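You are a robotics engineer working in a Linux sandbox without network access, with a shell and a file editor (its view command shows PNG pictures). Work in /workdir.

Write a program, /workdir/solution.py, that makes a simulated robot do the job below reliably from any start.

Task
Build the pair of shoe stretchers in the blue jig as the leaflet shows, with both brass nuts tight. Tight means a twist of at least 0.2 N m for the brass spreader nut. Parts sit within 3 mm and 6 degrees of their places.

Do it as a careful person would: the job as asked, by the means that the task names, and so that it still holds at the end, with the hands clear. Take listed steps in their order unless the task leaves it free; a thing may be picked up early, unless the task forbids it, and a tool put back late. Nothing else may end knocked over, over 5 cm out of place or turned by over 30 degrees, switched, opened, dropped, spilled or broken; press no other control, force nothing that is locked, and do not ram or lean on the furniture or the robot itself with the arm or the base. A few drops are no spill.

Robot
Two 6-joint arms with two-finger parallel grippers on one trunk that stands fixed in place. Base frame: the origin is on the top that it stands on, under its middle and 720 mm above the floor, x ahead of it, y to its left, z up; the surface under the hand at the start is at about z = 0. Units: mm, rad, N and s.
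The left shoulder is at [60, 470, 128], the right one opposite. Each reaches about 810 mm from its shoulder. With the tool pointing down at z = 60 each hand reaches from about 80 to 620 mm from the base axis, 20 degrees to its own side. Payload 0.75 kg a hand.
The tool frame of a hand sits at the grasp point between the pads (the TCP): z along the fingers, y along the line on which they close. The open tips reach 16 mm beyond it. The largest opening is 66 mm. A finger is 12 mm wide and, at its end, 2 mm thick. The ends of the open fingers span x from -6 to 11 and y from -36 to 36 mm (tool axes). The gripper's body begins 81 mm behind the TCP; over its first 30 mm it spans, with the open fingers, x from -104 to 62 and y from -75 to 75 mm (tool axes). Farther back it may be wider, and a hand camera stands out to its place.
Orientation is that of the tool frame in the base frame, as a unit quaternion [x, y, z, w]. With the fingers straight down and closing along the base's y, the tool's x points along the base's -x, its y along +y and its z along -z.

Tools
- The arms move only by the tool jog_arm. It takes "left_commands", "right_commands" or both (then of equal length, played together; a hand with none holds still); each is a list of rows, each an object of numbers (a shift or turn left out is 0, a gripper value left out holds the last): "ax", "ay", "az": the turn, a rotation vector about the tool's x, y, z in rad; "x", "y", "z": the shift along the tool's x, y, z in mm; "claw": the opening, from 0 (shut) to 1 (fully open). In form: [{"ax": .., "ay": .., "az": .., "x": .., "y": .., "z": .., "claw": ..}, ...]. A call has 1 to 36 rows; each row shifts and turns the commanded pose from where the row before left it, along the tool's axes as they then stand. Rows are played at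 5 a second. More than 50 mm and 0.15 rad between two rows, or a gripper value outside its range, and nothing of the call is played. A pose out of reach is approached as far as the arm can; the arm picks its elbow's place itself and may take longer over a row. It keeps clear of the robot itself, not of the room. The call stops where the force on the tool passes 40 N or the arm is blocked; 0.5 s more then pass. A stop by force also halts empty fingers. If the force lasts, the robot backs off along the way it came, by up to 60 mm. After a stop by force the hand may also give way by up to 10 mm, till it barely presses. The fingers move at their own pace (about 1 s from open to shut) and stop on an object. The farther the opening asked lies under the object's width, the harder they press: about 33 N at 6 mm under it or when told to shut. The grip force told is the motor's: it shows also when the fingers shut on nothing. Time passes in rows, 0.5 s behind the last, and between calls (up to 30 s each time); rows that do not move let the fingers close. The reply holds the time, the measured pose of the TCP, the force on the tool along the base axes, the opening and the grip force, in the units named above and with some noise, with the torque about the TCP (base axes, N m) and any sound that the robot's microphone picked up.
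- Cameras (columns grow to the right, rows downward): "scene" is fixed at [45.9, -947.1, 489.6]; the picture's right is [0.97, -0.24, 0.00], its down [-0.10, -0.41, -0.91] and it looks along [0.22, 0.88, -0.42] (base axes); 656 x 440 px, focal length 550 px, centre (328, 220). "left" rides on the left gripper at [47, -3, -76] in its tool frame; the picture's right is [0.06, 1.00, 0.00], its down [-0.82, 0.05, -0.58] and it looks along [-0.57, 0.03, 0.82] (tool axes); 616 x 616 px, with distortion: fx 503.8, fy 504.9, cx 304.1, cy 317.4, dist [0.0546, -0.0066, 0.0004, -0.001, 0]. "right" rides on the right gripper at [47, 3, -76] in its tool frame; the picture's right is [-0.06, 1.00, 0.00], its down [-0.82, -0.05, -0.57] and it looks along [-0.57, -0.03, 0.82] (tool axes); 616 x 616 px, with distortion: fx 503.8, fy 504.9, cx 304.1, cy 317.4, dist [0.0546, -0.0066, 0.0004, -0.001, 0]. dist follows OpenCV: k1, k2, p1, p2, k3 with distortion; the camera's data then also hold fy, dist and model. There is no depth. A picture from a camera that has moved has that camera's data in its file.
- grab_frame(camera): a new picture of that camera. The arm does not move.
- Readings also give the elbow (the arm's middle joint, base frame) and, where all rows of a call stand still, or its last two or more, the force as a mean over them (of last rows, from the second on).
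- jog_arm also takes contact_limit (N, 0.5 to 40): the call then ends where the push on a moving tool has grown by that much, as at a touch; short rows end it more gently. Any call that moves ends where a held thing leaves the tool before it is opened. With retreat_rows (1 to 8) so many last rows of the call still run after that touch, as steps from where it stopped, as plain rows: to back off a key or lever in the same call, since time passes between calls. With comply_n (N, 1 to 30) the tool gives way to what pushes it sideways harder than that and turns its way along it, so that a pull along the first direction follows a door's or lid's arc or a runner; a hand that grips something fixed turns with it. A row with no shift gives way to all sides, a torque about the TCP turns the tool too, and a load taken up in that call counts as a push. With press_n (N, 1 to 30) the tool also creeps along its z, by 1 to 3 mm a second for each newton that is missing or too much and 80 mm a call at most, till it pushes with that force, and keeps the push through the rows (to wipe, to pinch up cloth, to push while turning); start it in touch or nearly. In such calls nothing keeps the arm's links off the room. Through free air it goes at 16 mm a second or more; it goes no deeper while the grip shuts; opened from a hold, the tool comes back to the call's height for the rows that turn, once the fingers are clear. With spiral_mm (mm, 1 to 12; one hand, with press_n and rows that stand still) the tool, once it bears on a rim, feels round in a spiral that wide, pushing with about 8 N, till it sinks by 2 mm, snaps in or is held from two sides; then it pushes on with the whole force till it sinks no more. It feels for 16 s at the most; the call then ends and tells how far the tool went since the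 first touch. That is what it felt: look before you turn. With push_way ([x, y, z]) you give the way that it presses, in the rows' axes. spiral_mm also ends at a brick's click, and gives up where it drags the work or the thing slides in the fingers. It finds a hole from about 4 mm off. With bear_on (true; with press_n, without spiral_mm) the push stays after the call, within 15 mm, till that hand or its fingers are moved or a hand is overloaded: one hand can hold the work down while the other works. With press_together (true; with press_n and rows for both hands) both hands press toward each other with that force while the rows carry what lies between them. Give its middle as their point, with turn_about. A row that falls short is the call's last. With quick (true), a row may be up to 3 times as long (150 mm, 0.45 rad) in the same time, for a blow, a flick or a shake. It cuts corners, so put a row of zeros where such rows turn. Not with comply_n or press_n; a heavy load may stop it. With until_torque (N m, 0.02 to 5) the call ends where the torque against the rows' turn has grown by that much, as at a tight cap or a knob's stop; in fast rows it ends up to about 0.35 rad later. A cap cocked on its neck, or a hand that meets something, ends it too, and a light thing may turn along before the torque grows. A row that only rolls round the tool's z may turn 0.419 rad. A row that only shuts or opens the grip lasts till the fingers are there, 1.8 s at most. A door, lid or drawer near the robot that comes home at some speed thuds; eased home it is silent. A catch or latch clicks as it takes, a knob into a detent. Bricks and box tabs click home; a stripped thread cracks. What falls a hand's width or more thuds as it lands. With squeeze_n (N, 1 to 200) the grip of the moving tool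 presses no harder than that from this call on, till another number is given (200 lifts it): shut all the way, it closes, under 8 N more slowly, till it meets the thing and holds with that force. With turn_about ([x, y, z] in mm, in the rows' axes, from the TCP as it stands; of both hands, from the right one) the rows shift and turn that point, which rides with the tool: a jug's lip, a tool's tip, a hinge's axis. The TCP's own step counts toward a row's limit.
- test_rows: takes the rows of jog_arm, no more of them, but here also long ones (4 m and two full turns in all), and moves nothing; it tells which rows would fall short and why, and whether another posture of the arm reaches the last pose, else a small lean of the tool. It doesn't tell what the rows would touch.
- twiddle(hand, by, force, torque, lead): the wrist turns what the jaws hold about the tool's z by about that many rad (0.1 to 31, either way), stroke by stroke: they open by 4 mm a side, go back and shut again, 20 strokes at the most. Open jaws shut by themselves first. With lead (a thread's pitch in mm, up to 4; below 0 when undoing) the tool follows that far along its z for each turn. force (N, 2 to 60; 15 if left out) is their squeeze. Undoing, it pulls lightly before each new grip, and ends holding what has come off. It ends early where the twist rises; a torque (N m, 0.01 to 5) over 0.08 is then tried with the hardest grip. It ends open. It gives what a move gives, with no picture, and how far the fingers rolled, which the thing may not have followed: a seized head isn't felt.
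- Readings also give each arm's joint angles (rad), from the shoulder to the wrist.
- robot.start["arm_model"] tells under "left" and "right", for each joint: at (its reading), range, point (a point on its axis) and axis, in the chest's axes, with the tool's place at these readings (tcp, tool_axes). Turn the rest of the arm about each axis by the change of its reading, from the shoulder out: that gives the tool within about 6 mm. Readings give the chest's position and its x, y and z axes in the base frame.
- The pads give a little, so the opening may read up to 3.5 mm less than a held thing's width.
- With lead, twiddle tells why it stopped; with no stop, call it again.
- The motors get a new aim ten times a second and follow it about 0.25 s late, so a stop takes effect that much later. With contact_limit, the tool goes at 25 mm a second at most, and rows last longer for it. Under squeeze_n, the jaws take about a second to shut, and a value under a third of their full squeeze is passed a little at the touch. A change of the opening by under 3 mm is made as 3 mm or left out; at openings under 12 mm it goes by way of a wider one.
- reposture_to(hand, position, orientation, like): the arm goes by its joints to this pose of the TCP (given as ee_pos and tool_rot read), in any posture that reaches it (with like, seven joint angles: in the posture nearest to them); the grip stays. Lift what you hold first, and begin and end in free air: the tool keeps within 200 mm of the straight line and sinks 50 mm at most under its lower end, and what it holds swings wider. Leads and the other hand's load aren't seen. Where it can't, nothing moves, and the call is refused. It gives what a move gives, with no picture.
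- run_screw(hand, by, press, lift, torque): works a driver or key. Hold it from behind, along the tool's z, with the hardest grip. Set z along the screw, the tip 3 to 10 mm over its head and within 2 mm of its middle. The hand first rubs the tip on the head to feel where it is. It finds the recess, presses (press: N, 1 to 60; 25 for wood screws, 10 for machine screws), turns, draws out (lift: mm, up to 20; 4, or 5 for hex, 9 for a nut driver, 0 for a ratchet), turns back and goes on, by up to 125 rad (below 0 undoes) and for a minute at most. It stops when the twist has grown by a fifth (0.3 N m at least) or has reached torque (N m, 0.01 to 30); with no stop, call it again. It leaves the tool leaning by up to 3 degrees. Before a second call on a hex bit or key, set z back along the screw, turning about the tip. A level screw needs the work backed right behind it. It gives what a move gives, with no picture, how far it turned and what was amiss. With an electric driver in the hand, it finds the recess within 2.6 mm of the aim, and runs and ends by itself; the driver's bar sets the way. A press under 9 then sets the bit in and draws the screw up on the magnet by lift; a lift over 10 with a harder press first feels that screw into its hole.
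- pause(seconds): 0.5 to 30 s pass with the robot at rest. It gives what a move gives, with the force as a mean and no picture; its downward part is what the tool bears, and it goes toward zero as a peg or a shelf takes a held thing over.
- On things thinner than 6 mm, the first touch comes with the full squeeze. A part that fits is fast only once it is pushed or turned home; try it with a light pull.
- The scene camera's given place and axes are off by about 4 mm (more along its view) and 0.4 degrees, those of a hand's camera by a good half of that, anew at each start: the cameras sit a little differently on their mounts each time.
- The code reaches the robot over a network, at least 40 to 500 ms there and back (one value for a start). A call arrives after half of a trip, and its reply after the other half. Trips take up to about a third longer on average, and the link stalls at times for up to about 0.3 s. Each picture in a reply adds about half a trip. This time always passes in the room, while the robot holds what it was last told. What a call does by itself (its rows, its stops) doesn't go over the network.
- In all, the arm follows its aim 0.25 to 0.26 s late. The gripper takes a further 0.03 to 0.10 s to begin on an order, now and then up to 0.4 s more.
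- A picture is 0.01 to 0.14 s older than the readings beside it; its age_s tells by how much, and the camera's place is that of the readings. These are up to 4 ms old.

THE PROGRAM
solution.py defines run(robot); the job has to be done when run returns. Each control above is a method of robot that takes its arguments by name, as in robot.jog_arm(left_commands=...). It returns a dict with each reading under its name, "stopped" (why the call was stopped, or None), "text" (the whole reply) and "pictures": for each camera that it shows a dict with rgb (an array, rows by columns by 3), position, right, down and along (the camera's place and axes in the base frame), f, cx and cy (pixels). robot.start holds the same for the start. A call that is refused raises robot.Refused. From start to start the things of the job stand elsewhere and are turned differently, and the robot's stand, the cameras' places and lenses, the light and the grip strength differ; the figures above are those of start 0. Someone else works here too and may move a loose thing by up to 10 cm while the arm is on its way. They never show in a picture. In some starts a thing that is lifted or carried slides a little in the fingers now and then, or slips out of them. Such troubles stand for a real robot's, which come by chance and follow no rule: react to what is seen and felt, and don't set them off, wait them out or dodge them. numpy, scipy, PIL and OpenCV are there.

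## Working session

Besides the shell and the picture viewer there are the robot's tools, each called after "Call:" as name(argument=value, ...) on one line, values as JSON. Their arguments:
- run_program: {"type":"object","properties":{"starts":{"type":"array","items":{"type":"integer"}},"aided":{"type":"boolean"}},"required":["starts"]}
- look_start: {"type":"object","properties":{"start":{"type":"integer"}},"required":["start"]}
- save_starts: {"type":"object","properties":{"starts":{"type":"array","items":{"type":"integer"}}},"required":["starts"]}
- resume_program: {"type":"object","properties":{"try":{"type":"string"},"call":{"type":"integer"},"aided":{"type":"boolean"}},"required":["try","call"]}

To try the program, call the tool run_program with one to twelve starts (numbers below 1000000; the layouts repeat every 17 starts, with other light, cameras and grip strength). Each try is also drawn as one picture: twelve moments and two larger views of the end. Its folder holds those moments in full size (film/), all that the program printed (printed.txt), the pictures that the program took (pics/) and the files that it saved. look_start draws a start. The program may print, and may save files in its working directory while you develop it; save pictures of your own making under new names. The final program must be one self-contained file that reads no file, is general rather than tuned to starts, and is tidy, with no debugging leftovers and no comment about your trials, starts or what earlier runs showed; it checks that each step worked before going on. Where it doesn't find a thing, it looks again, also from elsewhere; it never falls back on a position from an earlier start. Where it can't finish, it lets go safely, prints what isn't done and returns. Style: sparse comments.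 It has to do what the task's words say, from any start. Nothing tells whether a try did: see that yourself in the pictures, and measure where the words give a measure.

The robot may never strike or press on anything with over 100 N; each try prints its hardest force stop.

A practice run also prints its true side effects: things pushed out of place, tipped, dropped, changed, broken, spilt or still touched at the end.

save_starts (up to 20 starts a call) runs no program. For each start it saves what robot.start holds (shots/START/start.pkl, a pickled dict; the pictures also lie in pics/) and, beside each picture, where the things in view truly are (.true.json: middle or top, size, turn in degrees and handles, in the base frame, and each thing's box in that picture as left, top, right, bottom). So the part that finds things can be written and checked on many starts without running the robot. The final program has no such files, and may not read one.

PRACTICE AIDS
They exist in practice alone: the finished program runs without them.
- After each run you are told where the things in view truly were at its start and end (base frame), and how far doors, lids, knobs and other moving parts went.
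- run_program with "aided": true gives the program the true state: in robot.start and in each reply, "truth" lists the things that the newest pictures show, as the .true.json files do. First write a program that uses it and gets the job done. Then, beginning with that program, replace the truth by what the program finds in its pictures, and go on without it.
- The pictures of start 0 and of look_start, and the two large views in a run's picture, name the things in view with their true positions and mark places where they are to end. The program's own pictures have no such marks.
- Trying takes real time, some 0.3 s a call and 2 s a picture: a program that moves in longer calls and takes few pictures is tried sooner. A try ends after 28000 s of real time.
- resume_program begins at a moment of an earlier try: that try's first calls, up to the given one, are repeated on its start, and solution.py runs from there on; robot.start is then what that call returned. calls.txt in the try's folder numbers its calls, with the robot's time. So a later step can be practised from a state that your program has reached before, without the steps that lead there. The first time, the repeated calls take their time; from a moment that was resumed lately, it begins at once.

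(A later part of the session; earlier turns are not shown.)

```bash
cd /workdir/my; cat src/d_vision.py
```

```text
# ---------------------------------------------------------------- pictures

TINTS = ('steel', 'cedar', 'black', 'brass')
CONTRASTS = {'cedar': ('steel', 'black'), 'black': ('cedar', 'brass'), 'brass': ('steel', 'cedar', 'black')}


@functools.lru_cache
def lens_maps(f, fy, cx, cy, distortion, size):
    given, ideal = (np.array([[f, 0, cx], [0, v, cy], [0, 0, 1]]) for v in (fy, f))
    return cv2.initUndistortRectifyMap(given, np.array(distortion, float), None, ideal, size, cv2.CV_32FC1)


def sample(image, pixels, method=cv2.INTER_LINEAR):
    pixels = pixels.astype(np.float32)
    return cv2.remap(image, pixels[..., 0], pixels[..., 1], method, borderMode=cv2.BORDER_REPLICATE)


class View:
    """A hand camera's picture, free of distortion, with the fingers masked out."""

    def __init__(self, arm, picture):
        self.focal, self.centre = picture['f'], np.array([picture['cx'], picture['cy']])
        self.size = picture['rgb'].shape[1::-1]
        maps = lens_maps(self.focal, picture['fy'], *self.centre, tuple(picture['dist']), self.size)
        self.image = cv2.GaussianBlur(cv2.remap(picture['rgb'], *maps, cv2.INTER_CUBIC), (0, 0), 0.7)
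        self.arm, self.told, self.opening, self.sighting = arm, camera_pose(picture), arm.opening, None
        self.update()

    def update(self):
        self.q = self.arm.joints_at(self.told)
        self.pose = self.arm.tool(self.q) @ self.arm.eye
        if self.sighting:
            _, camera, weight = self.sighting
            self.pose = self.pose @ exp6(VIEW_NOISE @ weight @ log6(inv(self.pose) @ camera))
        self.tool, self.screened = self.pose @ inv(self.arm.eye), (None, None)
        hidden = np.zeros(self.size[::-1], np.uint8)
        for finger in fingers(self.opening):
            cv2.fillConvexPoly(hidden, cv2.convexHull(self.project(apply(self.tool, finger)).astype(np.int32)), 1)
        doubt = np.sqrt(np.diag(self.arm.spread)[12:14].max())
        hidden = cv2.dilate(hidden, np.ones((int(9 + 10 * doubt),) * 2, np.uint8))
        self.free = np.pad(hidden[14:-14, 14:-14] == 0, 14)

    def project(self, points):
        local = (points - self.pose[:3, 3]) @ self.pose[:3, :3]
        return local[..., :2] / np.maximum(local[..., 2:], 5) * self.focal + self.centre

    def rays(self, pixels):
        flat = (pixels - self.centre) / self.focal
        return unit(np.concatenate([flat, np.ones_like(flat[..., :1])], -1)) @ self.pose[:3, :3].T

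    def on_plane(self, pixels, height):
        rays = self.rays(pixels)
        return self.pose[:3, 3] + rays * (height - self.pose[2, 3]) / np.minimum(rays[..., 2:], -0.05)

    def sees(self, points):
        cells = np.clip(np.round(self.project(points)), 0, np.array(self.size) - 1).astype(int)
        return self.free[cells[..., 1], cells[..., 0]] & ((points - self.pose[:3, 3]) @ self.pose[:3, 2] > 15)

    def blueness(self):
        light = np.log(self.image + np.float32(8))
        return cv2.GaussianBlur(light[..., 2] - light[..., 0], (0, 0), 1)

    def tones(self, points):
        """Redness, brightness and blueness where these points show."""
        light = np.log(sample(self.image, self.project(points)) + np.float32(4))
        return light - light[..., 1:2] * np.float32([1, 0, 1])

    def evidence(self, points, tint):
        """From -1 to 1, whether the points show in this tint; 0 where the picture cannot tell."""
        tones, behind = self.tones(points), sample(self.known, self.project(points), cv2.INTER_NEAREST)
        red, bright, blue = np.moveaxis(tones - self.arm.mat, -1, 0)
        glare = np.clip((tones[..., 1] + np.maximum(tones[..., 0], 0) - np.log(236)) / 0.04, 0, 1)
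        pale = np.minimum((blue + 0.11) / 0.04, (0.2 - red) / 0.04)
        grey = np.minimum(pale, (red - 0.035) / 0.02)
        white = np.where(behind, -1, np.minimum(pale, (bright - min(0.5, np.log(235) - self.arm.mat[1])) / 0.05))
        cedar = (red + 0.45 * blue - 0.185) / 0.04
        value = {'cedar': cedar, 'steel': np.maximum(grey, white),
                 'brass': np.maximum((-blue - 1.3 * red - 0.14) / 0.06, white),
                 'black': np.maximum(np.minimum(grey, (-0.15 - bright) / 0.1),
                                     np.minimum((-1.1 - bright) / 0.2, -cedar)),
                 'table': np.minimum(np.minimum(red - 0.12, -0.1 - blue) / 0.02, -cedar)}[tint]
        telling = self.shows(points) & np.isin(behind, [0] + [TINTS.index(t) + 1 for t in CONTRASTS.get(tint, ())])
        return (np.clip(value, -1 if tint == 'black' else glare - 1, 1) * telling).astype(np.float32)

    def cover(self, things, furniture):
        """Note the tint and the distance of known things in the picture. What lies beyond the table counts as hidden."""
        eye, cells = self.pose[:3, 3], np.array(self.size) // 4
        if self.screened[0] is not furniture:
            pixels = np.stack(np.meshgrid(*[np.arange(3.5, n, 8) for n in self.size]), -1)
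            points = self.on_plane(pixels.reshape(-1, 2), 1)
            off = furniture.hides(eye, points) | (np.abs(points[:, :2]) > (370, TABLE_EDGE)).any(1)
            self.screened = furniture, cv2.resize(off.reshape(pixels.shape[:2]).astype(np.uint8), self.size)
        self.known, nearest = self.screened[1] * np.uint8(9), np.full(cells[::-1], 1e3, np.float32)
        for shape, pose in sorted(things, key=lambda thing: TINTS.index(thing[0].tint)):
            points = apply(pose, shape.surface)
            spots = (self.project(points) // 4).astype(int)
            inside = ((spots >= 0) & (spots < cells)).all(1) & ((points - eye) @ self.pose[:3, 2] > 5)
            if inside.any():
                np.minimum.at(nearest, tuple(spots[inside].T[::-1]), norm(points[inside] - eye).astype(np.float32))
                for corners in shape.corners:
                    outline = cv2.convexHull(self.project(apply(pose, corners)).astype(np.int32))
                    cv2.fillConvexPoly(self.known, outline, TINTS.index(shape.tint) + 1)
        self.known = cv2.dilate(self.known, np.ones((5, 5), np.uint8))
        nearest = cv2.resize(cv2.erode(nearest, np.ones((5, 5))), self.size, interpolation=cv2.INTER_NEAREST)
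        self.clear = np.where(self.known == 0, 1e4, np.where(self.known == 9, 0, nearest)).astype(np.float32)

    def shows(self, points):
        """Whether the points lie in the picture with nothing known in front of them."""
        clear = sample(self.clear, self.project(points), cv2.INTER_NEAREST)
        return self.sees(points) & (norm(points - self.pose[:3, 3]) < clear)

    def outline(self, shape, pose, blockers=(), step=4):
        """Visible points on the shape's edges, with their pixels and the edges' outward normals."""
        eye, edges = apply(inv(pose), self.pose[:3, 3]), shape.edges
        toward = unit(eye - edges[:, :3])
        front, other = (toward * edges[:, 6:9]).sum(1), (toward * edges[:, 9:12]).sum(1)
        edges = edges[(front * other < 0) | (edges[:, 12] > 0) & (np.minimum(front, other) > 0.15)]
        ends = apply(pose, edges[:, :6].reshape(-1, 3))
        near = self.sees(ends).reshape(-1, 2).any(1)
        if not near.any():
            return np.zeros((0, 3)), np.zeros((0, 2)), np.zeros((0, 2))
        edges, (a, b) = edges[near], np.swapaxes(self.project(ends).reshape(-1, 2, 2)[near], 0, 1)
        length = norm(b - a) + 1e-9
        total = np.r_[0, np.cumsum(length)]
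        along = np.arange(step / 2, total[-1], step)
        i = np.searchsorted(total, along) - 1
        t = ((along - total[i]) / length[i])[:, None]
        local = edges[i, :3] * (1 - t) + edges[i, 3:6] * t
        points = apply(pose, local)
        pixels, normals = self.project(points), (b - a)[i][:, ::-1] * [1, -1] / length[i, None]
        outward = self.project(apply(pose, local + 0.2 * (edges[i, 6:9] + edges[i, 9:12]))) - pixels
        normals *= np.where((outward * normals).sum(1) < 0, -1, 1)[:, None]
        shown = self.unhidden(points, self.sees(points) & ~shape.hides(eye, local), blockers)
        return points[shown], pixels[shown], normals[shown]

    def unhidden(self, points, shown, blockers):
        for blocker, place in blockers:
            back = inv(place)
            origin, ray = apply(back, self.pose[:3, 3]), unit(points - self.pose[:3, 3]) @ place[:3, :3]
            close = shown & (norm(np.cross(blocker.middle - origin, ray)) < blocker.radius)
            if close.any():
                shown[close] = ~blocker.hides(origin, apply(back, points[close]))
        return shown

    def nearest_edges(self, pixels, normals, span, mask=None):
        """Offsets along the normals to the likeliest edge, and how distinct each is."""
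        reach = np.arange(-int(span) - 2, int(span) + 3.0)
        line = pixels[:, None] + normals[:, None] * reach[:, None]
        aside = normals[:, None, ::-1] * [1.2, -1.2]
        profile = sum(sample(self.image if mask is None else mask, line + k * aside) / 3 for k in (-1, 0, 1))
        slope = (profile[:, 2:] - profile[:, :-2]) / 2
        slope = norm(slope) if mask is None else np.maximum(-slope, 0)
        peaks = (slope[:, 1:-1] >= slope[:, :-2]) & (slope[:, 1:-1] > slope[:, 2:])
        k = (peaks * np.sqrt(slope[:, 1:-1]) * np.exp(-1.5 * (reach[2:-2] / span) ** 2)).argmax(1)
        rows = np.arange(len(k))
        before, top, after = (slope[rows, k + i] for i in range(3))
        weight = peaks[rows, k] * np.clip(top / 3 - 0.4, 0, 1)
        offset = reach[k + 2] + 0.5 * (before - after) / np.minimum(before - 2 * top + after, -1e-6)
        return np.where(weight > 0, offset, 0), weight

    def contour(self, shape, pose, others):
        """For many poses near a given one, how well the shape's edges lie on edges in the picture."""
        points, _, normals = self.outline(shape, pose, step=14)
        dy, dx = np.gradient(cv2.GaussianBlur(np.sqrt(self.image.astype(np.float32)), (0, 0), 2), axis=(0, 1))
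        ways = np.round(np.arctan2(normals[:, 1], normals[:, 0]) / np.pi * 12) % 12
        seen, total = np.float32(inv(self.pose) @ others @ inv(pose)), np.zeros(len(others))
        for way in np.unique(ways):
            edges = np.tanh(4 * norm(dx * np.cos(way * np.pi / 12) + dy * np.sin(way * np.pi / 12)), dtype=np.float32)
            local = apply(seen, np.float32(points[ways == way]))
            pixels = local[..., :2] * (self.focal / np.maximum(local[..., 2:], 5)) + self.centre
            total += sample((edges - cv2.GaussianBlur(edges, (0, 0), 12)) * self.free, pixels).sum(1)
        return total

    def nearest_holes(self, shape, pose, span):
        """The shape's open holes, the pixel offsets to the likeliest dark spot near each, and how distinct that is."""
        for middle, normal, radius in shape.holes:
            point = apply(pose, middle)
            toward = self.pose[:3, 3] - point
            if unit(toward) @ pose[:3, :3] @ normal > 0.5 and self.sees(point + at(ring(0, 0, radius, 4), 0)).all():
                cell = radius * self.focal / norm(toward) / 4
                half = int(min(span / cell, 16))
                offsets = np.moveaxis(np.mgrid[-half - 12:half + 13, -half - 12:half + 13], 0, -1) * cell
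                light = np.log(sample(self.image, self.project(point) + offsets)[..., 0] + np.float32(8))
                darkness = (cv2.GaussianBlur(light, (0, 0), 5) - cv2.GaussianBlur(light, (0, 0), 2.2))[12:-12, 12:-12]
                offsets = offsets[12:-12, 12:-12]
                best = np.unravel_index((darkness * np.exp(-0.7 * (norm(offsets) / span) ** 2)).argmax(), darkness.shape)
                yield point, offsets[best], np.clip(darkness[best] / 0.15 - 1, 0, 1)

    def pull(self, points, normals):
        """How far each point's pixel moves along its normal when the point moves."""
        local = (points - self.pose[:3, 3]) @ self.pose[:3, :3]
        depth = local[:, 2:]
        return np.c_[normals, -(normals * local[:, :2]).sum(1, keepdims=True) / depth] * self.focal / depth \
            @ self.pose[:3, :3].T


def align(shape, pose, views, spans, prior, pivot=None, blockers=(), mask=None):
    """Move a shape onto the edges in the pictures. Gives its pose, the share of edges found and the information."""
    pivot = make(apply(pose, shape.middle)) if pivot is None else pivot
    start, total = inv(pivot) @ pose, np.eye(4)
    for span in spans:
        rows = []
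        for view in views:
            points, pixels, normals = view.outline(shape, pose, blockers, 4 if span < 6 else 6)
            if len(points):
                found = np.c_[points, normals, np.column_stack(view.nearest_edges(pixels, normals, span, mask)), np.ones(len(points))]
                for point, offset, distinct in view.nearest_holes(shape, pose, 3 * span) if span > 4 else ():
                    found = np.vstack([found] + [[*point, *way, offset @ way, 150 * distinct, 4] for way in np.eye(2)])
                pull = view.pull(found[:, :3], found[:, 3:5]) @ pivot[:3, :3]
                rows.append(np.c_[pull, np.cross(apply(inv(pivot), found[:, :3]), pull), found[:, 5:]])
        if sum(map(len, rows)) < 12:
            return pose, 0.0, np.zeros((6, 6))
        rows = np.vstack(rows)
        jacobian, offset, distinct = rows[:, :6] / rows[:, 8:], rows[:, 6] / rows[:, 8], rows[:, 7]
        step, scale, gone = np.zeros(6), max(span / 2, 0.6), log6(total)
        for _ in range(6):
            weighted = jacobian.T * distinct / (1 + ((offset - jacobian @ step) / scale) ** 2) ** 2 / (2 * scale) ** 2
            information = weighted @ jacobian
            step = np.linalg.solve(information + prior, weighted @ offset - prior @ gone)
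            scale = max(scale * 0.75, span / 8, 0.6)
        total = exp6(step) @ total
        pose = pivot @ total @ start
    return pose, (distinct / (1 + (offset - jacobian @ step) ** 4)).mean(), information


def find_jig(view):
    """The pose of the blue rectangle that the picture shows, or None."""
    cells = np.stack(np.meshgrid(np.arange(20, 700, 4.0), np.arange(-400, 400, 4.0), indexing='ij'), -1)
    points = np.dstack([cells, np.full(cells.shape[:2], JIG_TOP)])
    seen = view.sees(points).astype(np.float32)
    blue = sample(view.blueness(), view.project(points)) * seen
    offsets = np.stack(np.meshgrid(*[np.arange(-216, 217, 4.0)] * 2, [0.0], indexing='ij'), -1)[:, :, 0]
    best = (0.12, None)
    for yaw in degrees(-30, 30, 3):
        beyond = (np.abs(apply(turn(Z, -yaw), offsets)[..., :2]) - JIG_RIM.max(0)).max(-1)
        inner, outer = (beyond < 0).astype(np.float32), ((beyond > 0) & (beyond < 30)).astype(np.float32)
        (a, count), (b, rim) = ([cv2.filter2D(m, -1, k, borderType=0) for m in (blue, seen)] for k in (inner, outer))
        contrast = (a / (count + 1) - b / (rim + 1)) * (count > 0.6 * inner.sum()) * (rim > 0.4 * outer.sum())
        peak = np.unravel_index(contrast.argmax(), contrast.shape)
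        if contrast[peak] > best[0]:
            best = (contrast[peak], shift(*cells[peak]) @ turn(Z, yaw))
    return best[1]


def calibrate(view, blockers):
    """Teach the arm what the bench's edges in this picture tell."""
    arm, pose = view.arm, np.eye(4)
    (spread,), (span,) = arm.doubt(*arm.camera_model(view.q[None]))
    prior = np.linalg.inv(spread * 4)
    if span > 12:
        blue, probes = view.blueness(), at(np.mgrid[-120:121:20, -240:241:20].reshape(2, -1).T, JIG_TOP)
        probes = probes[view.sees(probes)]
        on, off = np.abs(probes[:, 1]) < 90, np.abs(probes[:, 1]) > 120
        if min(on.sum(), off.sum()) < 12:
            return False
        values = sample(blue, view.project(probes)[None])[0]
        level = (np.percentile(values[on], 60) + np.percentile(values[off], 65)) / 2
        mask = cv2.GaussianBlur(np.clip((blue - level) * 800 + 50, 0, 100), (0, 0), 1)
        pose = align(JIG, pose, [view], np.geomspace(min(span, 60), 6, 6), prior, view.pose, blockers, mask)[0]
    pivot = view.pose
    pose, score, information = align(BENCH, pose, [view], (min(span, 5), 3, 2.5), prior, pivot, blockers)
    if score < (0.75 if span > 8 else 0.55):
        return False
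    arm.learn(view.told, inv(pose) @ pivot, information)
    view.sighting = arm.sightings[-1]
    view.update()
    probes = at(np.mgrid[-130:131:30, 125:400:30].reshape(2, -1).T * [1, arm.side], MAT)
    if view.sees(probes).any():
        arm.mat_tones.append(view.tones(probes[None])[0, view.sees(probes)])
        arm.mat = np.median(np.vstack(arm.mat_tones), 0)
    return True
```

```bash
cd /workdir/my; cat src/e_parts.py
```

```text
# ---------------------------------------------------------------- finding the parts

class Kind:
    """A sort of part. Its holds are (closing axis, width, depths of the fingertips, {place: how little it is liked})."""

    def __init__(self, name, shape, tint, fair, weight_at, seat, entry, holds, twins=np.eye(4)[None]):
        self.name, self.shape, self.tint, self.fair, self.weight_at = name, shape, tint, fair, np.array(weight_at, float)
        self.seat, self.entry, self.holds, self.twins, shape.tint = seat, entry, holds, twins, tint
        self.base, self.riders = self, ()

    def grips(self):
        """Poses of the tool in the part's frame, with their widths and costs."""
        found = []
        for axis, width, depths, places in self.holds:
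            along = X if axis[2] else -Z
            frame = make(rotation=np.column_stack([np.cross(axis, along), axis, along]))
            for (place, cost), depth, angle, flip in itertools.product(places.items(), depths, degrees(0, 345, 15), (0, np.pi)):
                grip = (make(place) @ frame @ turn(Y, angle) @ turn(Z, flip)
                        @ shift(0 if self is NUT else -PAD_MIDDLE, 0, depth - FINGERTIP))
                if hand_distance(apply(inv(grip), self.shape.surface), width) > -0.7:
                    found.append((grip, width, cost + 0.15 * (max(depths) - depth)))
        return tuple(map(np.array, zip(*found)))

    def stances(self):
        """The part's poses at rest on a level top, under its centre of mass, with the angle that would tip each."""
        points = self.shape.hull - self.weight_at
        planes = planes_of(points)
        found = []
        for plane in planes[np.argsort(-planes[:, 3])]:
            down = plane[:3]
            if all(down @ pose[2, :3] > -0.9 for pose, _ in found):
                upright = make(rotation=Rotation.align_vectors([-Z], [down])[0].as_matrix())
                standing = apply(upright, points)
                foot = standing[standing[:, 2] < plane[3] + 0.2, :2]
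                room = -ConvexHull(foot, qhull_options='QJ').equations[:, 2].max()
                if room > 0.5:
                    found.append((shift(z=-plane[3]) @ upright @ make(-self.weight_at), np.arctan2(room, -plane[3])))
        return found


class Part:
    def __init__(self, kind, pose):
        self.kind, self.shape, self.pose = kind, kind.shape, pose
        self.station, self.looks, self.tight, self.misses = None, 0, False, 0
        self.taken, self.stud_offset = pose, np.zeros(3)

    @property
    def points(self):
        return apply(self.pose, self.shape.surface)

    @property
    def place(self):
        return apply(self.pose, self.shape.middle)


def toe_kind(name, hand):
    return Kind(name, toe_shape(hand), 'cedar', 0.77, (44, 14 * hand, 14), shift(140, 10 * hand, 4), 26.5, [
        (Y, 32.8, (0, 3, 6), {(x, 16.4 * hand, 12): abs(x - 32) / 25 for x in (14, 18, 22, 32, 42, 52)}),
        (Z, 33.4, (0, 4), {(x, 9 * hand, 16.7): 0.5 for x in (14, 28, 42)}),
        (unit(hand * Y - Z), 44.5, (4, 8), {(x, 15.4 * hand, 17.2): 2 for x in (20, 32, 44)}),
        (unit(hand * Y + Z), 37.7, (5, 9), {(x, 13.8 * hand, 13.2): 3 for x in (20, 32, 44)})])


SPINE = Kind('spine', spine_shape(), 'steel', 0.66, (121, 0, 9), shift(-118.3, 0, POCKET_FLOOR), JIG_TOP - POCKET_FLOOR, [
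    (Y, 26.1, (5, 8), {(x, 0, 15): (120 - x) / 10 for x in (80, 92, 104, 108, 112, 116, 120)}),
    (Z, 9.1, (11, 15), {(x, 0, 14.9): 3 + (116 - x) / 10 for x in (96, 106, 116)})])
LEFT_TOE, RIGHT_TOE = toe_kind('left toe half', 1), toe_kind('right toe half', -1)
HEEL = Kind('heel block', heel_shape(), 'cedar', 0.77, (-25, 0, 20), shift(49.9, 0, 4), 26.5, [
    (Y, 45.2, (2, 6), {(x, 0, z): abs(x + 22) / 20 + (z - 14) / 30 for x in (-12, -22, -30) for z in (14, 22)}),
    (X, 54.6, (2, 6), {(-27.3, 0, z): 1.5 for z in (14, 22)}),
    (Z, 42.3, (5,), {(x, y, 21.1): 0.5 for x in (-12, -24, -34) for y in (-8, 0, 8)})])
WEDGE = Kind('wedge', wedge_shape(), 'black', 0.7, (0, 0, 16.8), shift(170, 0, 18.6), 38.8, [
    (X, 30.0, (3, 7), {(0, 0, 10): 0.2, (0, 0, 16): 0, (0, 0, 22): 0.3}),
    (Y, 40.0, (0, 2, 5), {(x, 0, 22.5): 0.4 for x in (-5, 0, 5)}),
    (Z, 26.9, (3, 7), {(x, 0, 13.45): 1.5 for x in (-8, 0, 8)})], turn(Z, degrees(0, 180, 180)))
NUT = Kind('nut', nut_shape(), 'brass', 0.65, (0, 0, 6), shift(170, 0, 45.5), 11.9, [
    *((axis, 25.4, (1.5, 3), {(0, 0, 6): 0}) for axis in at(ring(0, 0, 1, 12)[:6], 0)),
    (Z, 12.0, (-3, 2), {(0, 0, 6): 2})],
    np.concatenate([turn(Z, degrees(0, 15, 15)) @ flip for flip in (np.eye(4), shift(z=12) @ turn(X, np.pi))]))
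KINDS = (SPINE, LEFT_TOE, RIGHT_TOE, HEEL, WEDGE, NUT)


@functools.lru_cache
def laden_spine(riders):
    """A spine with parts of these kinds on it, as one sort of part."""
    shape = Shape()
    shape.include(SPINE.shape, np.zeros(3))
    for rider in riders:
        shape.include(rider.shape, rider.seat[:3, 3])
    kind = Kind('stretcher', shape, 'cedar', 0.6, SPINE.weight_at, SPINE.seat, SPINE.entry, SPINE.holds[:1])
    kind.base, kind.riders, kind.stances = SPINE, riders, SPINE.stances[:1]
    return kind


def ground(points):
    x, y = np.abs(points[..., 0]), np.abs(points[..., 1])
    return np.where((x < 135) & (y < 105), JIG_TOP, np.where((x < 150) & (y < 420), MAT, TABLE))


def hover(shape, pose):
    points = apply(pose, shape.sparse)
    return (points[..., 2] - ground(points)).min(-1)


def silhouette(view, shape, pose, screen, cell, half):
    """What the shape hides of a square that lies in the xy plane of a screen's frame."""
    image, back = np.zeros((2 * half + 1,) * 2, np.float32), inv(screen)
    eye = apply(back, view.pose[:3, 3])
    for corners in shape.corners:
        rays = apply(back @ pose, corners) - eye
        flat = (eye[:2] - rays[:, :2] * eye[2] / np.minimum(rays[:, 2:], -1)) / cell + half
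        cv2.fillConvexPoly(image, cv2.convexHull((flat[:, ::-1] * 16).astype(np.int32)), 1, shift=4)
    return image


def square(screen, cell, half):
    return apply(screen, np.dstack([*np.mgrid[-half:half + 1, -half:half + 1] * cell, np.zeros((2 * half + 1,) * 2)]))


def best_views(views, points, count):
    """The pictures that show these points best, from different sides, and the share that the second best shows."""
    ways = np.array([view.pose[:3, 3] - points.mean(0) for view in views]).reshape(-1, 3)
    shown = np.array([view.shows(points[None]).mean() for view in views]) * (unit(ways)[:, 2] > 0.5)
    worth, chosen = shown ** 2 * (shown > 0.2) / np.sqrt(norm(ways) + 100), []
    while len(chosen) < count and worth.any():
        i = worth.argmax()
        chosen.append(views[i])
        worth = worth * np.minimum(1, 0.3 + 2 * norm(unit(ways) - unit(ways[i])))
        worth[i] = 0
    return chosen, np.sort(np.r_[0, 0, shown])[-2]


def likeness(view, points, kind):
    return np.max([view.evidence(points, tint) for tint in {piece.tint for piece in (kind.base, *kind.riders)}], 0)


def overlap(kind, pose, views):
    """How well the shape's silhouette agrees with the area of its colour."""
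    cell, inside, whole = kind.shape.radius / 45, 0.0, 1.0
    for view in views:
        screen = make(apply(pose, kind.shape.middle), view.pose[:3, :3]) @ DOWN
        evidence = likeness(view, square(screen, cell, 62), kind)
        shade = silhouette(view, kind.shape, pose, screen, cell, 62)
        rim = cv2.dilate(shade, np.ones((int(10 / cell),) * 2)) - shade
        inside += (shade * np.maximum(evidence, 0)).sum()
        whole += (shade * np.abs(evidence) + rim * np.maximum(evidence, 0)).sum()
    return inside / whole


LOOSE, LEVEL = stiffness(8, 8, 5, 0.2, 0.2, 0.3), stiffness(8, 8, 0.1, 0.003, 0.003, 0.3)
WIDE = (8, 8, 5, 5, 3, 2.5)


def refine(kind, pose, views, blockers, prior=LOOSE, spans=WIDE, pivot=None):
    """The pose that fits the pictures, near a given one, and a score of up to 1 for it."""
    if kind is SPINE and prior is LOOSE and spans[0] > 5:
        pose, spans = align(kind.shape, pose, views, spans[:-2], LEVEL, blockers=blockers)[0], spans[-3:]
    pose, share, _ = align(kind.shape, pose, views, spans, prior, pivot, blockers)
    return pose, (share + overlap(kind, pose, views)) / 2


def guesses(kind, place, views, attitudes, lifts, count):
    """The poses near a place whose silhouettes cover the part's colour best."""
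    shape = kind.shape
    cell, half, reach = (shape.radius / 36, 46, 26) if kind.base is SPINE else (shape.radius / 18, 24, 12)
    maps = [likeness(view, square(make(place), cell, half + reach), kind) for view in views]
    poses = make(place) @ attitudes @ make(-shape.middle)
    poses[:, 2, 3] -= hover(shape, poses)
    poses = np.concatenate([shift(z=lift) @ poses for lift in lifts])
    below = place[2] - apply(poses, shape.middle[None])[:, 0, 2]
    if len(lifts) > 1:
        poses = poses[np.argsort(np.abs(below - 3))[:3 * len(attitudes)]]
    else:
        poses[:, 2, 3] += np.maximum(below - 15, 0)
    scores = []
    for pose in poses:
        match = sum(cv2.matchTemplate(evidence, silhouette(view, shape, pose, make(place), cell, half), cv2.TM_CCORR)
                    for view, evidence in zip(views, maps))
        pose[:2, 3] += (np.array(np.unravel_index(match.argmax(), match.shape)) - reach) * cell
        scores.append(match.max() * cell ** 2)
    chosen = []
    for i in np.argsort(scores)[::-1]:
        if all(apart(kind, poses[i], other)[1] > 8 / shape.radius + 0.1 for _, other in chosen):
            chosen.append((scores[i], poses[i]))
            if len(chosen) == count:
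                break
    return chosen


def distinct(kind, scores, poses, count, gap):
    """The best poses that differ by more than a gap at the part's ends, with their scores."""
    chosen, ends = [], apply(poses, kind.shape.middle + kind.shape.radius * np.eye(3))
    scores = np.array(scores, float)
    while len(chosen) < count and np.isfinite(scores).any():
        i = scores.argmax()
        chosen.append((scores[i], poses[i]))
        scores[norm(ends - ends[i]).max(1) < gap] = -np.inf
    return chosen


def rolled_spines(level, place, views, random):
    """Like guesses, for a spine that is rolled or propped up: level poses, rolled and improved by random steps."""
    shape, maps = SPINE.shape, []
    for view in views:
        pixels = np.stack(np.meshgrid(*[np.arange(0, n, 2.0) for n in view.size]), -1)
        distance = norm(place - view.pose[:3, 3])
        evidence = view.evidence(view.pose[:3, 3] + view.rays(pixels) * distance, 'steel')
        maps.append(cv2.GaussianBlur(evidence, (0, 0), 0.6 * view.focal / distance) * distance ** 2)

    def covered(poses):
        total = 0
        for view, evidence in zip(views, maps):
            seen = np.float32(inv(view.pose) @ poses)
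            points, normals = apply(seen, shape.patches[0]), shape.patches[1] @ np.swapaxes(seen[:, :3, :3], 1, 2)
            depth = np.maximum(points[..., 2], 50)
            area = np.maximum(-np.einsum('npk,npk->np', points, normals), 0) / (depth * depth * depth)
            total += (area * sample(evidence, (points[..., :2] * (view.focal / depth)[..., None] + view.centre) / 2)).sum(1)
        return total

    axis = shift(103, 0, 15)
    poses = np.concatenate([pose @ axis @ turn(Z, flip) @ turn(X, degrees(0, 340, 20)) @ inv(axis)
                            for pose in level[:3] for flip in (0, np.pi)])
    poses[:, 2, 3] -= hover(shape, poses)
    scores = covered(poses)
    for size in np.geomspace(6, 0.8, 24):
        best = np.argsort(-scores)[:max(int(0.87 * len(scores)), 8)]
        poses, scores, count = poses[best], scores[best], 12 * len(best)
        steps = random.normal(0, size, (count, 6)) * (random.random((count, 6)) < 0.5) / (1, 1, 1, 30, 103, 103)
        tries = poses @ axis @ exp6(steps).reshape(12, -1, 4, 4) @ inv(axis)
        rated = covered(tries.reshape(-1, 4, 4)).reshape(12, -1)
        i = rated.argmax(0), np.arange(len(poses))
        poses, scores = np.where((rated[i] > scores)[:, None, None], tries[i], poses), np.maximum(rated[i], scores)
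    return distinct(SPINE, scores, poses, 5, 8)


def apart(kind, a, b):
    """The distance and the angle between two poses of a part, up to its symmetry."""
    distance = norm(apply(a, kind.shape.middle) - apply(b, kind.shape.middle))
    if kind is NUT:
        return distance, np.arccos(min(abs(a[:3, 2] @ b[:3, 2]), 1))
    cosine = (np.einsum('ij,nij->n', b[:3, :3], (a @ kind.twins)[:, :3, :3]).max() - 1) / 2
    return distance, np.arccos(np.clip(cosine, -1, 1))


def sunk(kind, pose, blockers):
    """How far a part in this pose would reach into the ground or into other things, beyond what its holes allow."""
    points, depths = apply(pose, kind.shape.surface[::3]), [0, -hover(kind.shape, pose) - 1 - 3 * (kind is SPINE)]
    for shape, place in blockers:
        local = apply(inv(place), points)
        if norm(local - shape.middle).min() < shape.radius:
            depths += [-outside(planes, local).min() - 3 for planes in shape.solids]
    return max(depths)


def identify(tint, place, views, blockers):
    """The part that best explains a patch of colour, with its score."""
    kinds = [kind for kind in KINDS if kind.tint == tint]
    around = at(ring(0, 0, kinds[0].shape.radius, 12), 0)
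    views = best_views(views, place + np.vstack([around * 0.8, around * 0.3]), 4)[0]
    piled = tint != 'steel' and (np.abs(place[:2]) < (140, 125)).all()
    random, best, found = np.random.default_rng(len(blockers)), (0.0, None), []
    for stage in range(3 if views else 0):
        earlier, found, rolled = found, [], stage == 2 and tint == 'steel'
        for kind in kinds:
            near = [pose for _, pose, other in earlier[:4] if other is kind]
            if stage == 0:
                attitudes = [turn(Z, degrees(0, 355, 5 if kind is SPINE else 10)) @ pose
                             for pose, _ in kind.stances[:1 if kind is SPINE else 6]]
            elif stage == 1:
                attitudes = [exp6(np.c_[np.zeros((100, 3)), random.normal(0, 0.05 if kind is SPINE else 0.22, (100, 3))])
                             @ pose for pose in near]
            else:
                attitudes = [make(rotation=Rotation.random(200 if kind is NUT else 1000, random).as_matrix())]
            if rolled:
                found = [(*guess, kind) for guess in rolled_spines(near, place, views[:3], random)]
            elif attitudes:
                attitudes = make(rotation=np.concatenate(attitudes)[:, :3, :3])
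                lifts = np.arange(0, 57, 7.0) if piled else [0.0]
                found += [(*guess, kind) for guess in guesses(kind, place, views[:3], attitudes, lifts, 4)]
        found.sort(key=lambda guess: -guess[0])
        for cover, pose, kind in found:
            if cover > max(0.8 * found[0][0], 100):
                pose, score = refine(kind, pose, views, blockers, spans=(5, 5, 3, 2.5) if rolled else WIDE)
                best = max(best, (score - 0.02 * sunk(kind, pose, blockers), Part(kind, pose)), key=lambda pair: pair[0])
        if best[0] > GOOD[tint] or best[0] < POOR - 0.1 * (piled or tint == 'steel'):
            break
    return best


GOOD, POOR, FAIR = {'cedar': 0.87, 'steel': 0.78, 'black': 0.8, 'brass': 0.83}, 0.5, 0.68


def discover(views, parts, furniture, places):
    """Add to the parts whatever else the pictures show over these places, given as a grid."""
    for tint in ('cedar', 'steel', 'black', 'brass'):
        tried, misses, changed = np.zeros(places.shape[:2], bool), 0, True
        while misses < 3:
            blockers = [(part.shape, part.pose) for part in parts]
            if changed:
                for view in views:
                    view.cover(blockers, furniture)
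                maps = np.array([agreement(views, places + Z * height, tint) - height / 500 for height in HEIGHTS])
            level, *cell = np.unravel_index((maps * ~tried).argmax(), maps.shape)
            complete = all(sum(part.kind is kind for part in parts) >= 2 for kind in KINDS if kind.tint == tint)
            if (maps * ~tried).max() < (0.55 if complete else 0.3):
                break
            place = places[tuple(cell)] + Z * HEIGHTS[level]
            score, part = identify(tint, place, views, blockers)
            changed = score > FAIR and (score > GOOD[tint] or sum(other.kind is part.kind for other in parts) < 2)
            tried |= norm((places - place)[..., :2]) < (12 if changed else 30)
            LOG(tint, place, round(maps[level, cell[0], cell[1]], 2), round(score, 2), part and part.kind.name)
            if changed:
                parts.append(part)
            else:
                misses += 1


def agreement(views, points, tint):
    """How far all pictures agree that there is something of this tint at each point."""
    votes = np.array([view.evidence(points, tint) for view in views])
    agreed = np.where(votes > 0, votes, 2 * votes).sum(0) / (np.abs(votes).sum(0) + 0.4)
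    return cv2.GaussianBlur(np.maximum(agreed, 0), (0, 0), {'brass': 1.3, 'black': 1.7}.get(tint, 2.5))


HEIGHTS = (7, 17, 28, 39, 50)
```

```bash
cd /workdir/my; cat src/f_cell.py src/g_plan.py
```

```text
# ---------------------------------------------------------------- moving among things

HAND_PLANES = [planes_of(points) for points in HAND_BODY]
FINGER_PLANES = planes_of(FINGER)
HAND_POINTS = np.vstack([skin(points, 16.0) for points in HAND_BODY])
FINGER_POINTS = skin(FINGER, 7.0)


def hand_distance(points, opening):
    """How far points, given in the tool's frame, keep from the hand."""
    points = points[(np.abs(points - [-23, 0, -107]) < [115, 106, 153]).all(1)]
    if not len(points):
        return 30.0
    folded = np.c_[points[:, 0], np.abs(points[:, 1]) - opening / 2, points[:, 2]]
    upper = points[points[:, 2] < -33]
    return min([30.0, outside(FINGER_PLANES, folded).min()]
               + [outside(planes, upper).min() for planes in HAND_PLANES if len(upper)])


class Cell:
    """The two arms and what is known of the things around them."""

    def __init__(self, robot):
        self.arms = [Arm(robot, 'left'), Arm(robot, 'right')]
        self.parts, self.fixtures, self.ceiling, self.failures = [], [], 110.0, []
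        self.random = np.random.default_rng(0)

    @staticmethod
    def rest(arm):
        return inverse(shift(230, -arm.side * 150, 90) @ DOWN, arm.side)

    def furnish(self, low=-280, high=280):
        """Set up the things that stand fast, with the leaflet between these y."""
        base, margins = self.arms[0].root @ make(-self.arms[0].shoulder), []
        solids = [apply(base, at(ring(0, 0, 55), -10, 70)), apply(base, at(ring(0, 0, 35), 0, 500)),
                  np.vstack([at(box(166, 420, low, high), 0), at(box(350, 420, low, high), 280)])]
        for arm in self.arms:
            solids += [apply(arm.root, at(ring(0, 0, 90), -128, 60)), apply(arm.root, at(ring(0, 0, 116), -138, -106))]
            margins.append(planes_of(apply(arm.root, at(ring(0, 0, 110, 24), -50, 60))))
        self.furniture = Shape()
        for points in solids:
            self.furniture.solid(points, drawn=False)
        self.fixtures = [planes_of(BOARD), planes_of(JIG.hull), *self.furniture.solids, *margins]

    def find_leaflet(self, views):
        """Narrow the leaflet's place down to where no bare table shows."""
        y = np.arange(-300, 301, 5.0)
        points = np.stack(np.meshgrid((200, 210, 220, 230), y, 0.0), -1)[:, :, 0]
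        for view in views:
            view.cover((), Shape())
        bare = (np.array([view.evidence(points, 'table') for view in views]) > 0).all(2).any(0)
        middles = y[np.abs(y) <= 75]
        clash = (np.abs(y - middles[:, None]) < 205) @ bare.astype(int)
        middles = middles[clash <= clash.min() + 1]
        self.furnish(middles.min() - 215, middles.max() + 215)

    def others(self, *but):
        return [part for part in self.parts if part not in but]

    def blockers(self, *but, view=None):
        """Shapes and poses of the parts, with the one that the hand holds in a picture."""
        held = [(view.arm.load.shape, view.tool @ view.arm.load.pose)] if view and view.arm.load else []
        return [(part.shape, part.pose) for part in self.others(*but)] + held

    def clearance(self, tool, opening, load=None, ignore=None):
        """The least gap between the hand, with a load whose pose is given in the tool's frame, and its surroundings."""
        mine = [FINGER_POINTS + Y * opening / 2, (FINGER_POINTS + Y * opening / 2) * [1, -1, 1], HAND_POINTS]
        if load:
            mine.append(apply(load.pose, load.shape.sparse))
        mine = apply(tool, np.vstack(mine))
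        gap = mine[:, 2].min() - self.ceiling
        low, high = mine.min(0), mine.max(0)
        for planes in self.fixtures:
            if ((np.where(planes[:, :3] > 0, low, high) * planes[:, :3]).sum(1) + planes[:, 3]).max() < 30:
                gap = min(gap, outside(planes, mine).min())
        near = np.vstack([PEGS.surface] + [part.points for part in self.others(ignore)
                                           if (np.abs(part.place - (low + high) / 2) < (high - low) / 2 + part.shape.radius + 30).all()])
        near = apply(inv(tool), near[((near > low - 30) & (near < high + 30)).all(1)])
        gap = min(gap, hand_distance(near, opening))
        if load and len(near):
            near = apply(inv(load.pose), near)
            near = near[norm(near - load.shape.middle) < load.shape.radius + 30]
            if len(near):
                gap = min(gap, outside(load.shape.envelope, near).min())
        return gap

    def travel(self, arm, goal, opening=None, direct=False):
        """Go to joint readings by the lowest arch that keeps clear of everything, or else by way of the rest pose."""
        span, width, ends = goal - arm.aim, max(arm.opening, opening or 0), arm.tool(np.array([arm.q, goal]))
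        count = int(max(norm((ends[1] - ends[0])[:3, 3]) / (25 if arm.load else 40), np.abs(span).max() / 0.13)) + 2
        at_ends = np.array([self.clearance(tool, width, arm.load) - 2 for tool in ends])
        best = (-np.inf, None, None)
        for lift, steep in ((0, 0), (.07, 0), (.07, 1), (.15, 0), (.15, 1), (.28, 0), (.28, 1), (.45, 1)):
            t = np.linspace(0, 1, count + 1)
            arch = np.minimum(1, 4 * np.minimum(t, 1 - t))
            if steep:
                t, arch = np.r_[0, 0, t, 1, 1], np.r_[0, .5, np.ones(count + 1), .5, 0]
            path = arm.aim + np.outer(t, span) + np.outer(arch * lift, ARCH)
            path[1:-1] = np.clip(path[1:-1], LOWEST, HIGHEST)
            spare = least = np.inf
            for tool in arm.tool(np.vstack([path[1:-1], (path[1:] + path[:-1]) / 2])):
                gap = self.clearance(tool, width, arm.load)
                wanted = min(26, *(at_ends + 0.35 * norm((tool - ends)[:, :3, 3])))
                spare, least = min(spare, gap - wanted, 4 * (gap - min(*at_ends, 12))), min(least, gap)
                if spare <= best[0]:
                    break
            best = max(best, (spare, least, path), key=lambda option: option[0])
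            if spare >= 0:
                break
        LOG('way', lift, steep, round(best[0], 1), round(best[1], 1), at_ends)
        if best[1] >= min(*at_ends, 3) - 3:
            return arm.follow([*best[2][1:], goal], opening)
        if direct:
            raise Trouble(f'the {arm.name} arm finds no free way')
        for stop in (self.rest(arm), goal):
            self.travel(arm, stop, opening, direct=True)

    def park(self, arm):
        if np.abs(arm.q - self.rest(arm)).max() > 0.1:
            self.travel(arm, self.rest(arm), direct=True)

    def use(self, arm):
        self.park(self.arms[arm is self.arms[0]])

    def snap(self, arm):
        view = View(arm, arm.picture())
        calibrate(view, self.blockers(view=view))
        return view

    def viewpoints(self, arm, targets, distances, pitches=degrees(-10, 35, 15)):
        """Joint readings and camera poses from which the arm can look straight at the targets."""
        facing = (turn(Z, degrees(0, 340, 20))[:, None] @ turn(Y, pitches) @ DOWN).reshape(-1, 4, 4)
        facing = facing @ make(rotation=arm.eye[:3, :3])
        cameras = np.concatenate([make(target) @ facing @ shift(z=-d) for target in targets for d in distances])
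        q, margin = arm.solve(cameras @ inv(arm.eye))
        fine = (margin > 0) & (q[:, 2] > 0.58)
        return q[fine], cameras[fine]

    def visit(self, arm, q, cost, gap=20):
        """Take a picture from the cheapest free one of these joint readings. Gives it with its index."""
        self.use(arm)
        for i in np.argsort(cost)[:150]:
            if np.isfinite(cost[i]) and self.clearance(arm.tool(q[i]), MAX_OPENING) > gap:
                self.travel(arm, q[i], MAX_OPENING)
                return self.snap(arm), i
        raise Trouble(f'the {arm.name} arm finds no place to look from')

    def find_bench(self, arm):
        """Look for the jig, and take it as the arm's frame."""
        probe = View(arm, arm.first)
        for distance, x in itertools.product((390, 430), (330, 260, 400)):
            q, cameras = self.viewpoints(arm, [(x, 0, JIG_TOP)], [distance], degrees(-10, 30, 5))
            rim = at(skin(at(JIG_RIM, 0, 1), 20)[:, :2] * 1.15, JIG_TOP) + X * x
            shown = np.array([probe.sees(rim).mean() for probe.pose in cameras])
            self.use(arm)
            self.travel(arm, q[np.argmax(shown - cameras[:, 2, 2] - 0.03 * norm(q - arm.q))], MAX_OPENING)
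            view = View(arm, arm.picture())
            jig = find_jig(view)
            if jig is not None:
                arm.base = inv(jig) @ arm.base
                view.update()
                if calibrate(view, ()):
                    return
                arm.base = make(arm.shoulder)
        raise Trouble('the jig is not to be seen')

    def learn_arm(self, arm):
        """Look at the jig from the places that tell most about the arm."""
        if not arm.sightings:
            self.find_bench(arm)
        probe = View(arm, arm.first)
        q, cameras = self.viewpoints(arm, [(x, arm.side * 25, JIG_TOP) for x in (-50, 40)], (230, 280, 340))
        jacobians, rim = arm.camera_model(q)[1], skin(at(JIG_RIM, JIG_TOP - 1, JIG_TOP), 20)
        rim = rim[(np.abs(rim[:, :2]) > JIG_RIM.max(0) - 10).any(1)]
        shown = np.array([probe.sees(rim).mean() for probe.pose in cameras])
        fixed = 20 * np.maximum(0.4 - shown, 0) + 0.3 * np.maximum(-arm.side * cameras[:, 1, 3] - 50, 0)
        for _ in range(16):
            spread, span = arm.doubt(cameras, jacobians)
            news = np.linalg.slogdet(np.linalg.inv(VIEW_NOISE) @ spread)[1]
            risk = np.maximum(span - 45 * shown, 0) * (span > 10)
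            fixed[self.visit(arm, q, fixed + 0.5 * risk + 0.5 * norm((q - arm.q) * TRAVEL) - news)[1]] = np.inf
            if arm.calibrated:
                return
        raise Trouble(f'the {arm.name} camera does not make out the jig')

    def survey(self, arm):
        """Pictures that show every place on the arm's side of the table twice."""
        grid = np.mgrid[-290:231:40, -20:521:40].reshape(2, -1).T * [1, arm.side] + self.random.uniform(-15, 15, 2)
        places = at(grid, 20)
        blocked = np.array([outside(planes, places) < 10 for planes in self.furniture.solids])
        places = places[~blocked.any(0) | (places[:, 0] > 150) & (np.abs(places[:, 1]) > 170)]
        q, cameras = self.viewpoints(arm, places[self.random.permutation(len(places))[:70]], (310,), degrees(10, 35, 12))
        probe, shown = View(arm, arm.first), []
        around = places[:, None] + at(ring(0, 0, 45, 6), 0)
        for probe.pose in cameras:
            shown.append(probe.sees(around).all(1) & (unit(probe.pose[:3, 3] - places)[:, 2] > 0.75))
        shown, views = np.array(shown), []
        need = 2.0 * shown.any(0)
        while len(views) < 14 and (shown @ need).max() > 5:
            view, i = self.visit(arm, q, -(shown @ need) / (4 + norm((q - arm.q) * TRAVEL)))
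            views.append(view)
            need = np.where(shown[i], (need > 1) * 0.5, need)
            shown[norm(cameras[:, :3, 3] - cameras[i, :3, 3]) < 50] = False
        return views


# ---------------------------------------------------------------- choosing grips

REGRIP = 6.0


def grip_room(cell, part, pose, grip, width, held):
    """The gap that the fingers have on their way to a grip or from it, and the opening that gives it."""
    tool, options = pose @ grip, []
    tools = make(np.outer((0, 8, 20, 45), way_in(tool))) @ tool
    own = apply(inv(tools) @ pose, part.shape.surface).reshape(-1, 3)
    for opening in np.minimum(width + np.array([6, 10, 18]), MAX_OPENING):
        inner = max(hand_distance(own, opening), 1.5 if held else -np.inf)
        gap = min(inner, *(cell.clearance(t, opening, ignore=part) for t in tools))
        options.append((gap + 0.1 * inner, gap, opening))
        if gap < inner - 0.5 and gap < options[0][1] - 0.3 or gap < 0 < inner:
            break
    return max(options)[1:]


def strain(cell, poses, grips, widths, askew):
    """For each pose of a part, arm and grip, how awkward the arm's posture is. The first pose may be on the board's edge."""
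    cost = np.full((len(poses), 2, len(grips)), np.inf, np.float32)
    upward = np.einsum('nj,gjk->ngk', poses[:, 2, :3], grips[:, :3, :3])
    n, g = np.nonzero((upward[..., 2] < -0.55) & (np.abs(upward[..., 1]) < (0.77 if askew else 0.62)))
    tools = poses[n] @ grips[g]
    tips = (tools[:, 2, :3] @ np.vstack(fingers(6)).T).min(1) - np.abs(tools[:, 2, 1]) * widths[g] / 2
    lowest = np.minimum(tips, (tools[:, 2, :3] @ np.vstack(HAND_BODY).T).min(1)) + tools[:, 2, 3]
    fine = lowest > ground(poses[n, :3, 3]).clip(max=MAT) + np.where(n, 1.2, -12)
    n, g, tools = n[fine], g[fine], tools[fine]
    awkward = 2 * np.arccos(-tools[:, 2, 2].clip(-1, 1)) ** 2
    for failed in cell.failures:
        near = np.exp(-(norm(tools[:, :3, 3] - failed[:3, 3]) / 20) ** 2)
        awkward += near * (0.5 + 3 * np.exp(-2 * ((tools - failed)[:, :3, :3] ** 2).sum((1, 2))))
    for a, arm in enumerate(cell.arms):
        q, margin = arm.solve(tools)
        margin = np.minimum(margin, arm.solve(shift(z=60) @ tools)[1] + 0.05)
        stretched = 40 * np.maximum(0.3 - margin, 0) ** 2 + 12 * np.maximum(1 - q[:, 2], 0) ** 2
        cost[n, a, g] = np.where(margin > 0.05, awkward + stretched, np.inf)
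    return cost


def rests(cell, part, askew):
    """Poses in which the part could be put down on level, free ground, with a cost for each.

    Askew, it is let go on an edge, so that it tips over onto one of its broad faces.
    """
    origin, cell_size = np.array([-320, -500]), 4
    places = np.moveaxis(np.mgrid[-320:165:cell_size, -500:501:cell_size], 0, -1).astype(float)
    level = ground(places)
    points = np.dstack([places, level + 5])
    free = (cv2.morphologyEx(level, cv2.MORPH_GRADIENT, np.ones((3, 3))) == 0) & (level < JIG_TOP)
    for planes in cell.furniture.solids:
        free &= outside(planes, points) > 0
    cells = ((np.vstack([PEGS.surface] + [other.points for other in cell.others(part)])[:, :2] - origin) / cell_size).round()
    free[tuple(np.clip(cells, 0, np.array(free.shape) - 1).astype(int).T)] = False
    space = cv2.distanceTransform(np.pad(free[1:-1, 1:-1], 1).astype(np.uint8), cv2.DIST_L2, 5) * cell_size
    worth, spots = np.minimum(space, 80), []
    for y in (0, 0, 0, 220, 220, -220, -220):
        best = np.unravel_index((worth - 0.25 * np.abs(places[..., 1] - y)).argmax(), space.shape)
        spots.append([*places[best], level[best]])
        worth = np.where(norm(places - places[best]) < 60, -100, worth)
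    stances = np.array([pose for pose, tipping in part.kind.stances if tipping > (0.5 if askew else 0.3)])
    yaws = turn(Z, degrees(0, 15, 15) if part.kind is NUT else degrees(0, 330, 30))
    poses = (make(spots)[:, None, None] @ yaws[:, None] @ stances).reshape(-1, 4, 4)
    cost = norm(poses[:, :2, 3] - part.place[:2]) / 1000
    if askew:
        i, (way, lean, lift) = cell.random.integers(len(poses), size=500), cell.random.random((3, 500)) * [[2 * np.pi], [1], [8]]
        cost += 3 * np.arccos(np.clip((poses[:, None] @ part.kind.twins)[..., 2, 2].max(1), -1, 1))
        pivots = make(apply(poses[i], part.shape.middle[None])[:, 0])
        poses, cost = pivots @ turn(Z, way) @ turn(X, lean) @ turn(Z, -way) @ inv(pivots) @ poses[i], cost[i] + 12 * lean ** 2 + lift / 5
        poses[:, 2, 3] += lift - hover(part.shape, poses)
    cells = ((apply(poses, part.shape.sparse)[..., :2] - origin) / cell_size).round()
    cells = np.clip(cells, 0, np.array(free.shape) - 1).astype(int)
    room = space[cells[..., 0], cells[..., 1]].min(1)
    return poses[room > 8], (cost + np.maximum(35 - room, 0) / 15)[room > 8]


def plan(cell, part, goals, holder, least_gap, askew):
    """The first move of the cheapest chain of picks and put-downs that takes a part to a goal, or with none, aside."""
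    grips, widths, dislike = part.kind.grips
    if holder:
        grips, widths, dislike = np.r_[inv(holder.load.pose)[None], grips], np.r_[holder.width, widths], np.r_[0, dislike]
    (spare, spare_cost), aside, goal_cost = rests(cell, part, askew), goals is None or askew, 0
    if aside:
        best = np.argsort(spare_cost)[:None if askew else 150]
        goals, goal_cost, spare, spare_cost = spare[best], spare_cost[best, None], spare[:0], spare_cost[:0]
    poses, first = np.concatenate([part.pose[None], goals, spare]), 1 + len(goals)
    cost = strain(cell, poses, grips, widths, askew) + dislike.astype(np.float32)
    if holder:
        cost[0] = np.inf
        cost[0, cell.arms.index(holder), 0] = 0
        if part.misses >= 5 and not aside:
            cost[1:first, :, 0] = np.inf
    if part.kind is NUT and not aside:
        cost[1:first, :, norm(grips[:, :2, 2]) > 0.3] = np.inf
    lean = np.arccos(-np.clip(goals[:, 2, :3] @ grips[:, :3, 2].T, -1, 1))
    cost[1:first] += (goal_cost if aside else 4 * np.maximum(lean - 0.3, 0))[:, None]
    openings = {(0, 0): None} if holder else {}
    while len(openings) < 400:
        best, onward = cost[1:first].min(0, initial=np.inf), np.zeros(cost.shape[1:], int) - 1
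        layers = []
        for _ in range(4):
            layers.append((best, onward))
            via = cost[first:] + best
            through = cost[first:] + (via.min((1, 2)) + spare_cost + REGRIP).astype(np.float32)[:, None, None]
            if (cost[0] + best).min() <= through.min(initial=np.inf) + cost[0].min():
                break
            better = through.min(0, initial=np.inf) < best
            best, onward = np.where(better, through.min(0), best), np.where(better, through.argmin(0), -1)
        total, chain, node = (cost[0] + layers[-1][0]).min(), [], 0
        if not np.isfinite(total):
            break
        while node == 0 or node >= first:
            best, onward = layers.pop()
            a, g = np.unravel_index((cost[node] + best).argmin(), best.shape)
            while onward[a, g] < 0 and layers:
                onward = layers.pop()[1]
            chain.append((node, a, g))
            node = first + onward[a, g] if onward[a, g] >= 0 else 1 + cost[1:first, a, g].argmin()
            chain.append((node, a, g))
        unchecked = {(node, g) for node, _, g in chain} - set(openings)
        if not unchecked:
            (_, a, g), (node, _, _) = chain[:2]
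            LOG('plan', part.kind.name, round(float(total), 1), len(openings), [(int(n), int(a), int(g)) for n, a, g in chain])
            return Move(total, cell.arms[a], grips[g], widths[g], openings[0, g], poses[node],
                        node < first and not aside, askew, openings[node, g])
        for node, g in unchecked:
            gap, openings[node, g] = grip_room(cell, part, poses[node], grips[g], widths[g], holder and g == 0)
            needed = least_gap if node == 0 or holder and g == 0 and (node >= first or aside) else 0 if holder and g == 0 else 1.2
            cost[node, :, g] += 0.25 * max(5 - gap, 0) ** 2 if gap > needed else np.inf
    return None


Move = collections.namedtuple('Move', 'cost arm grip width before pose final askew after')
```

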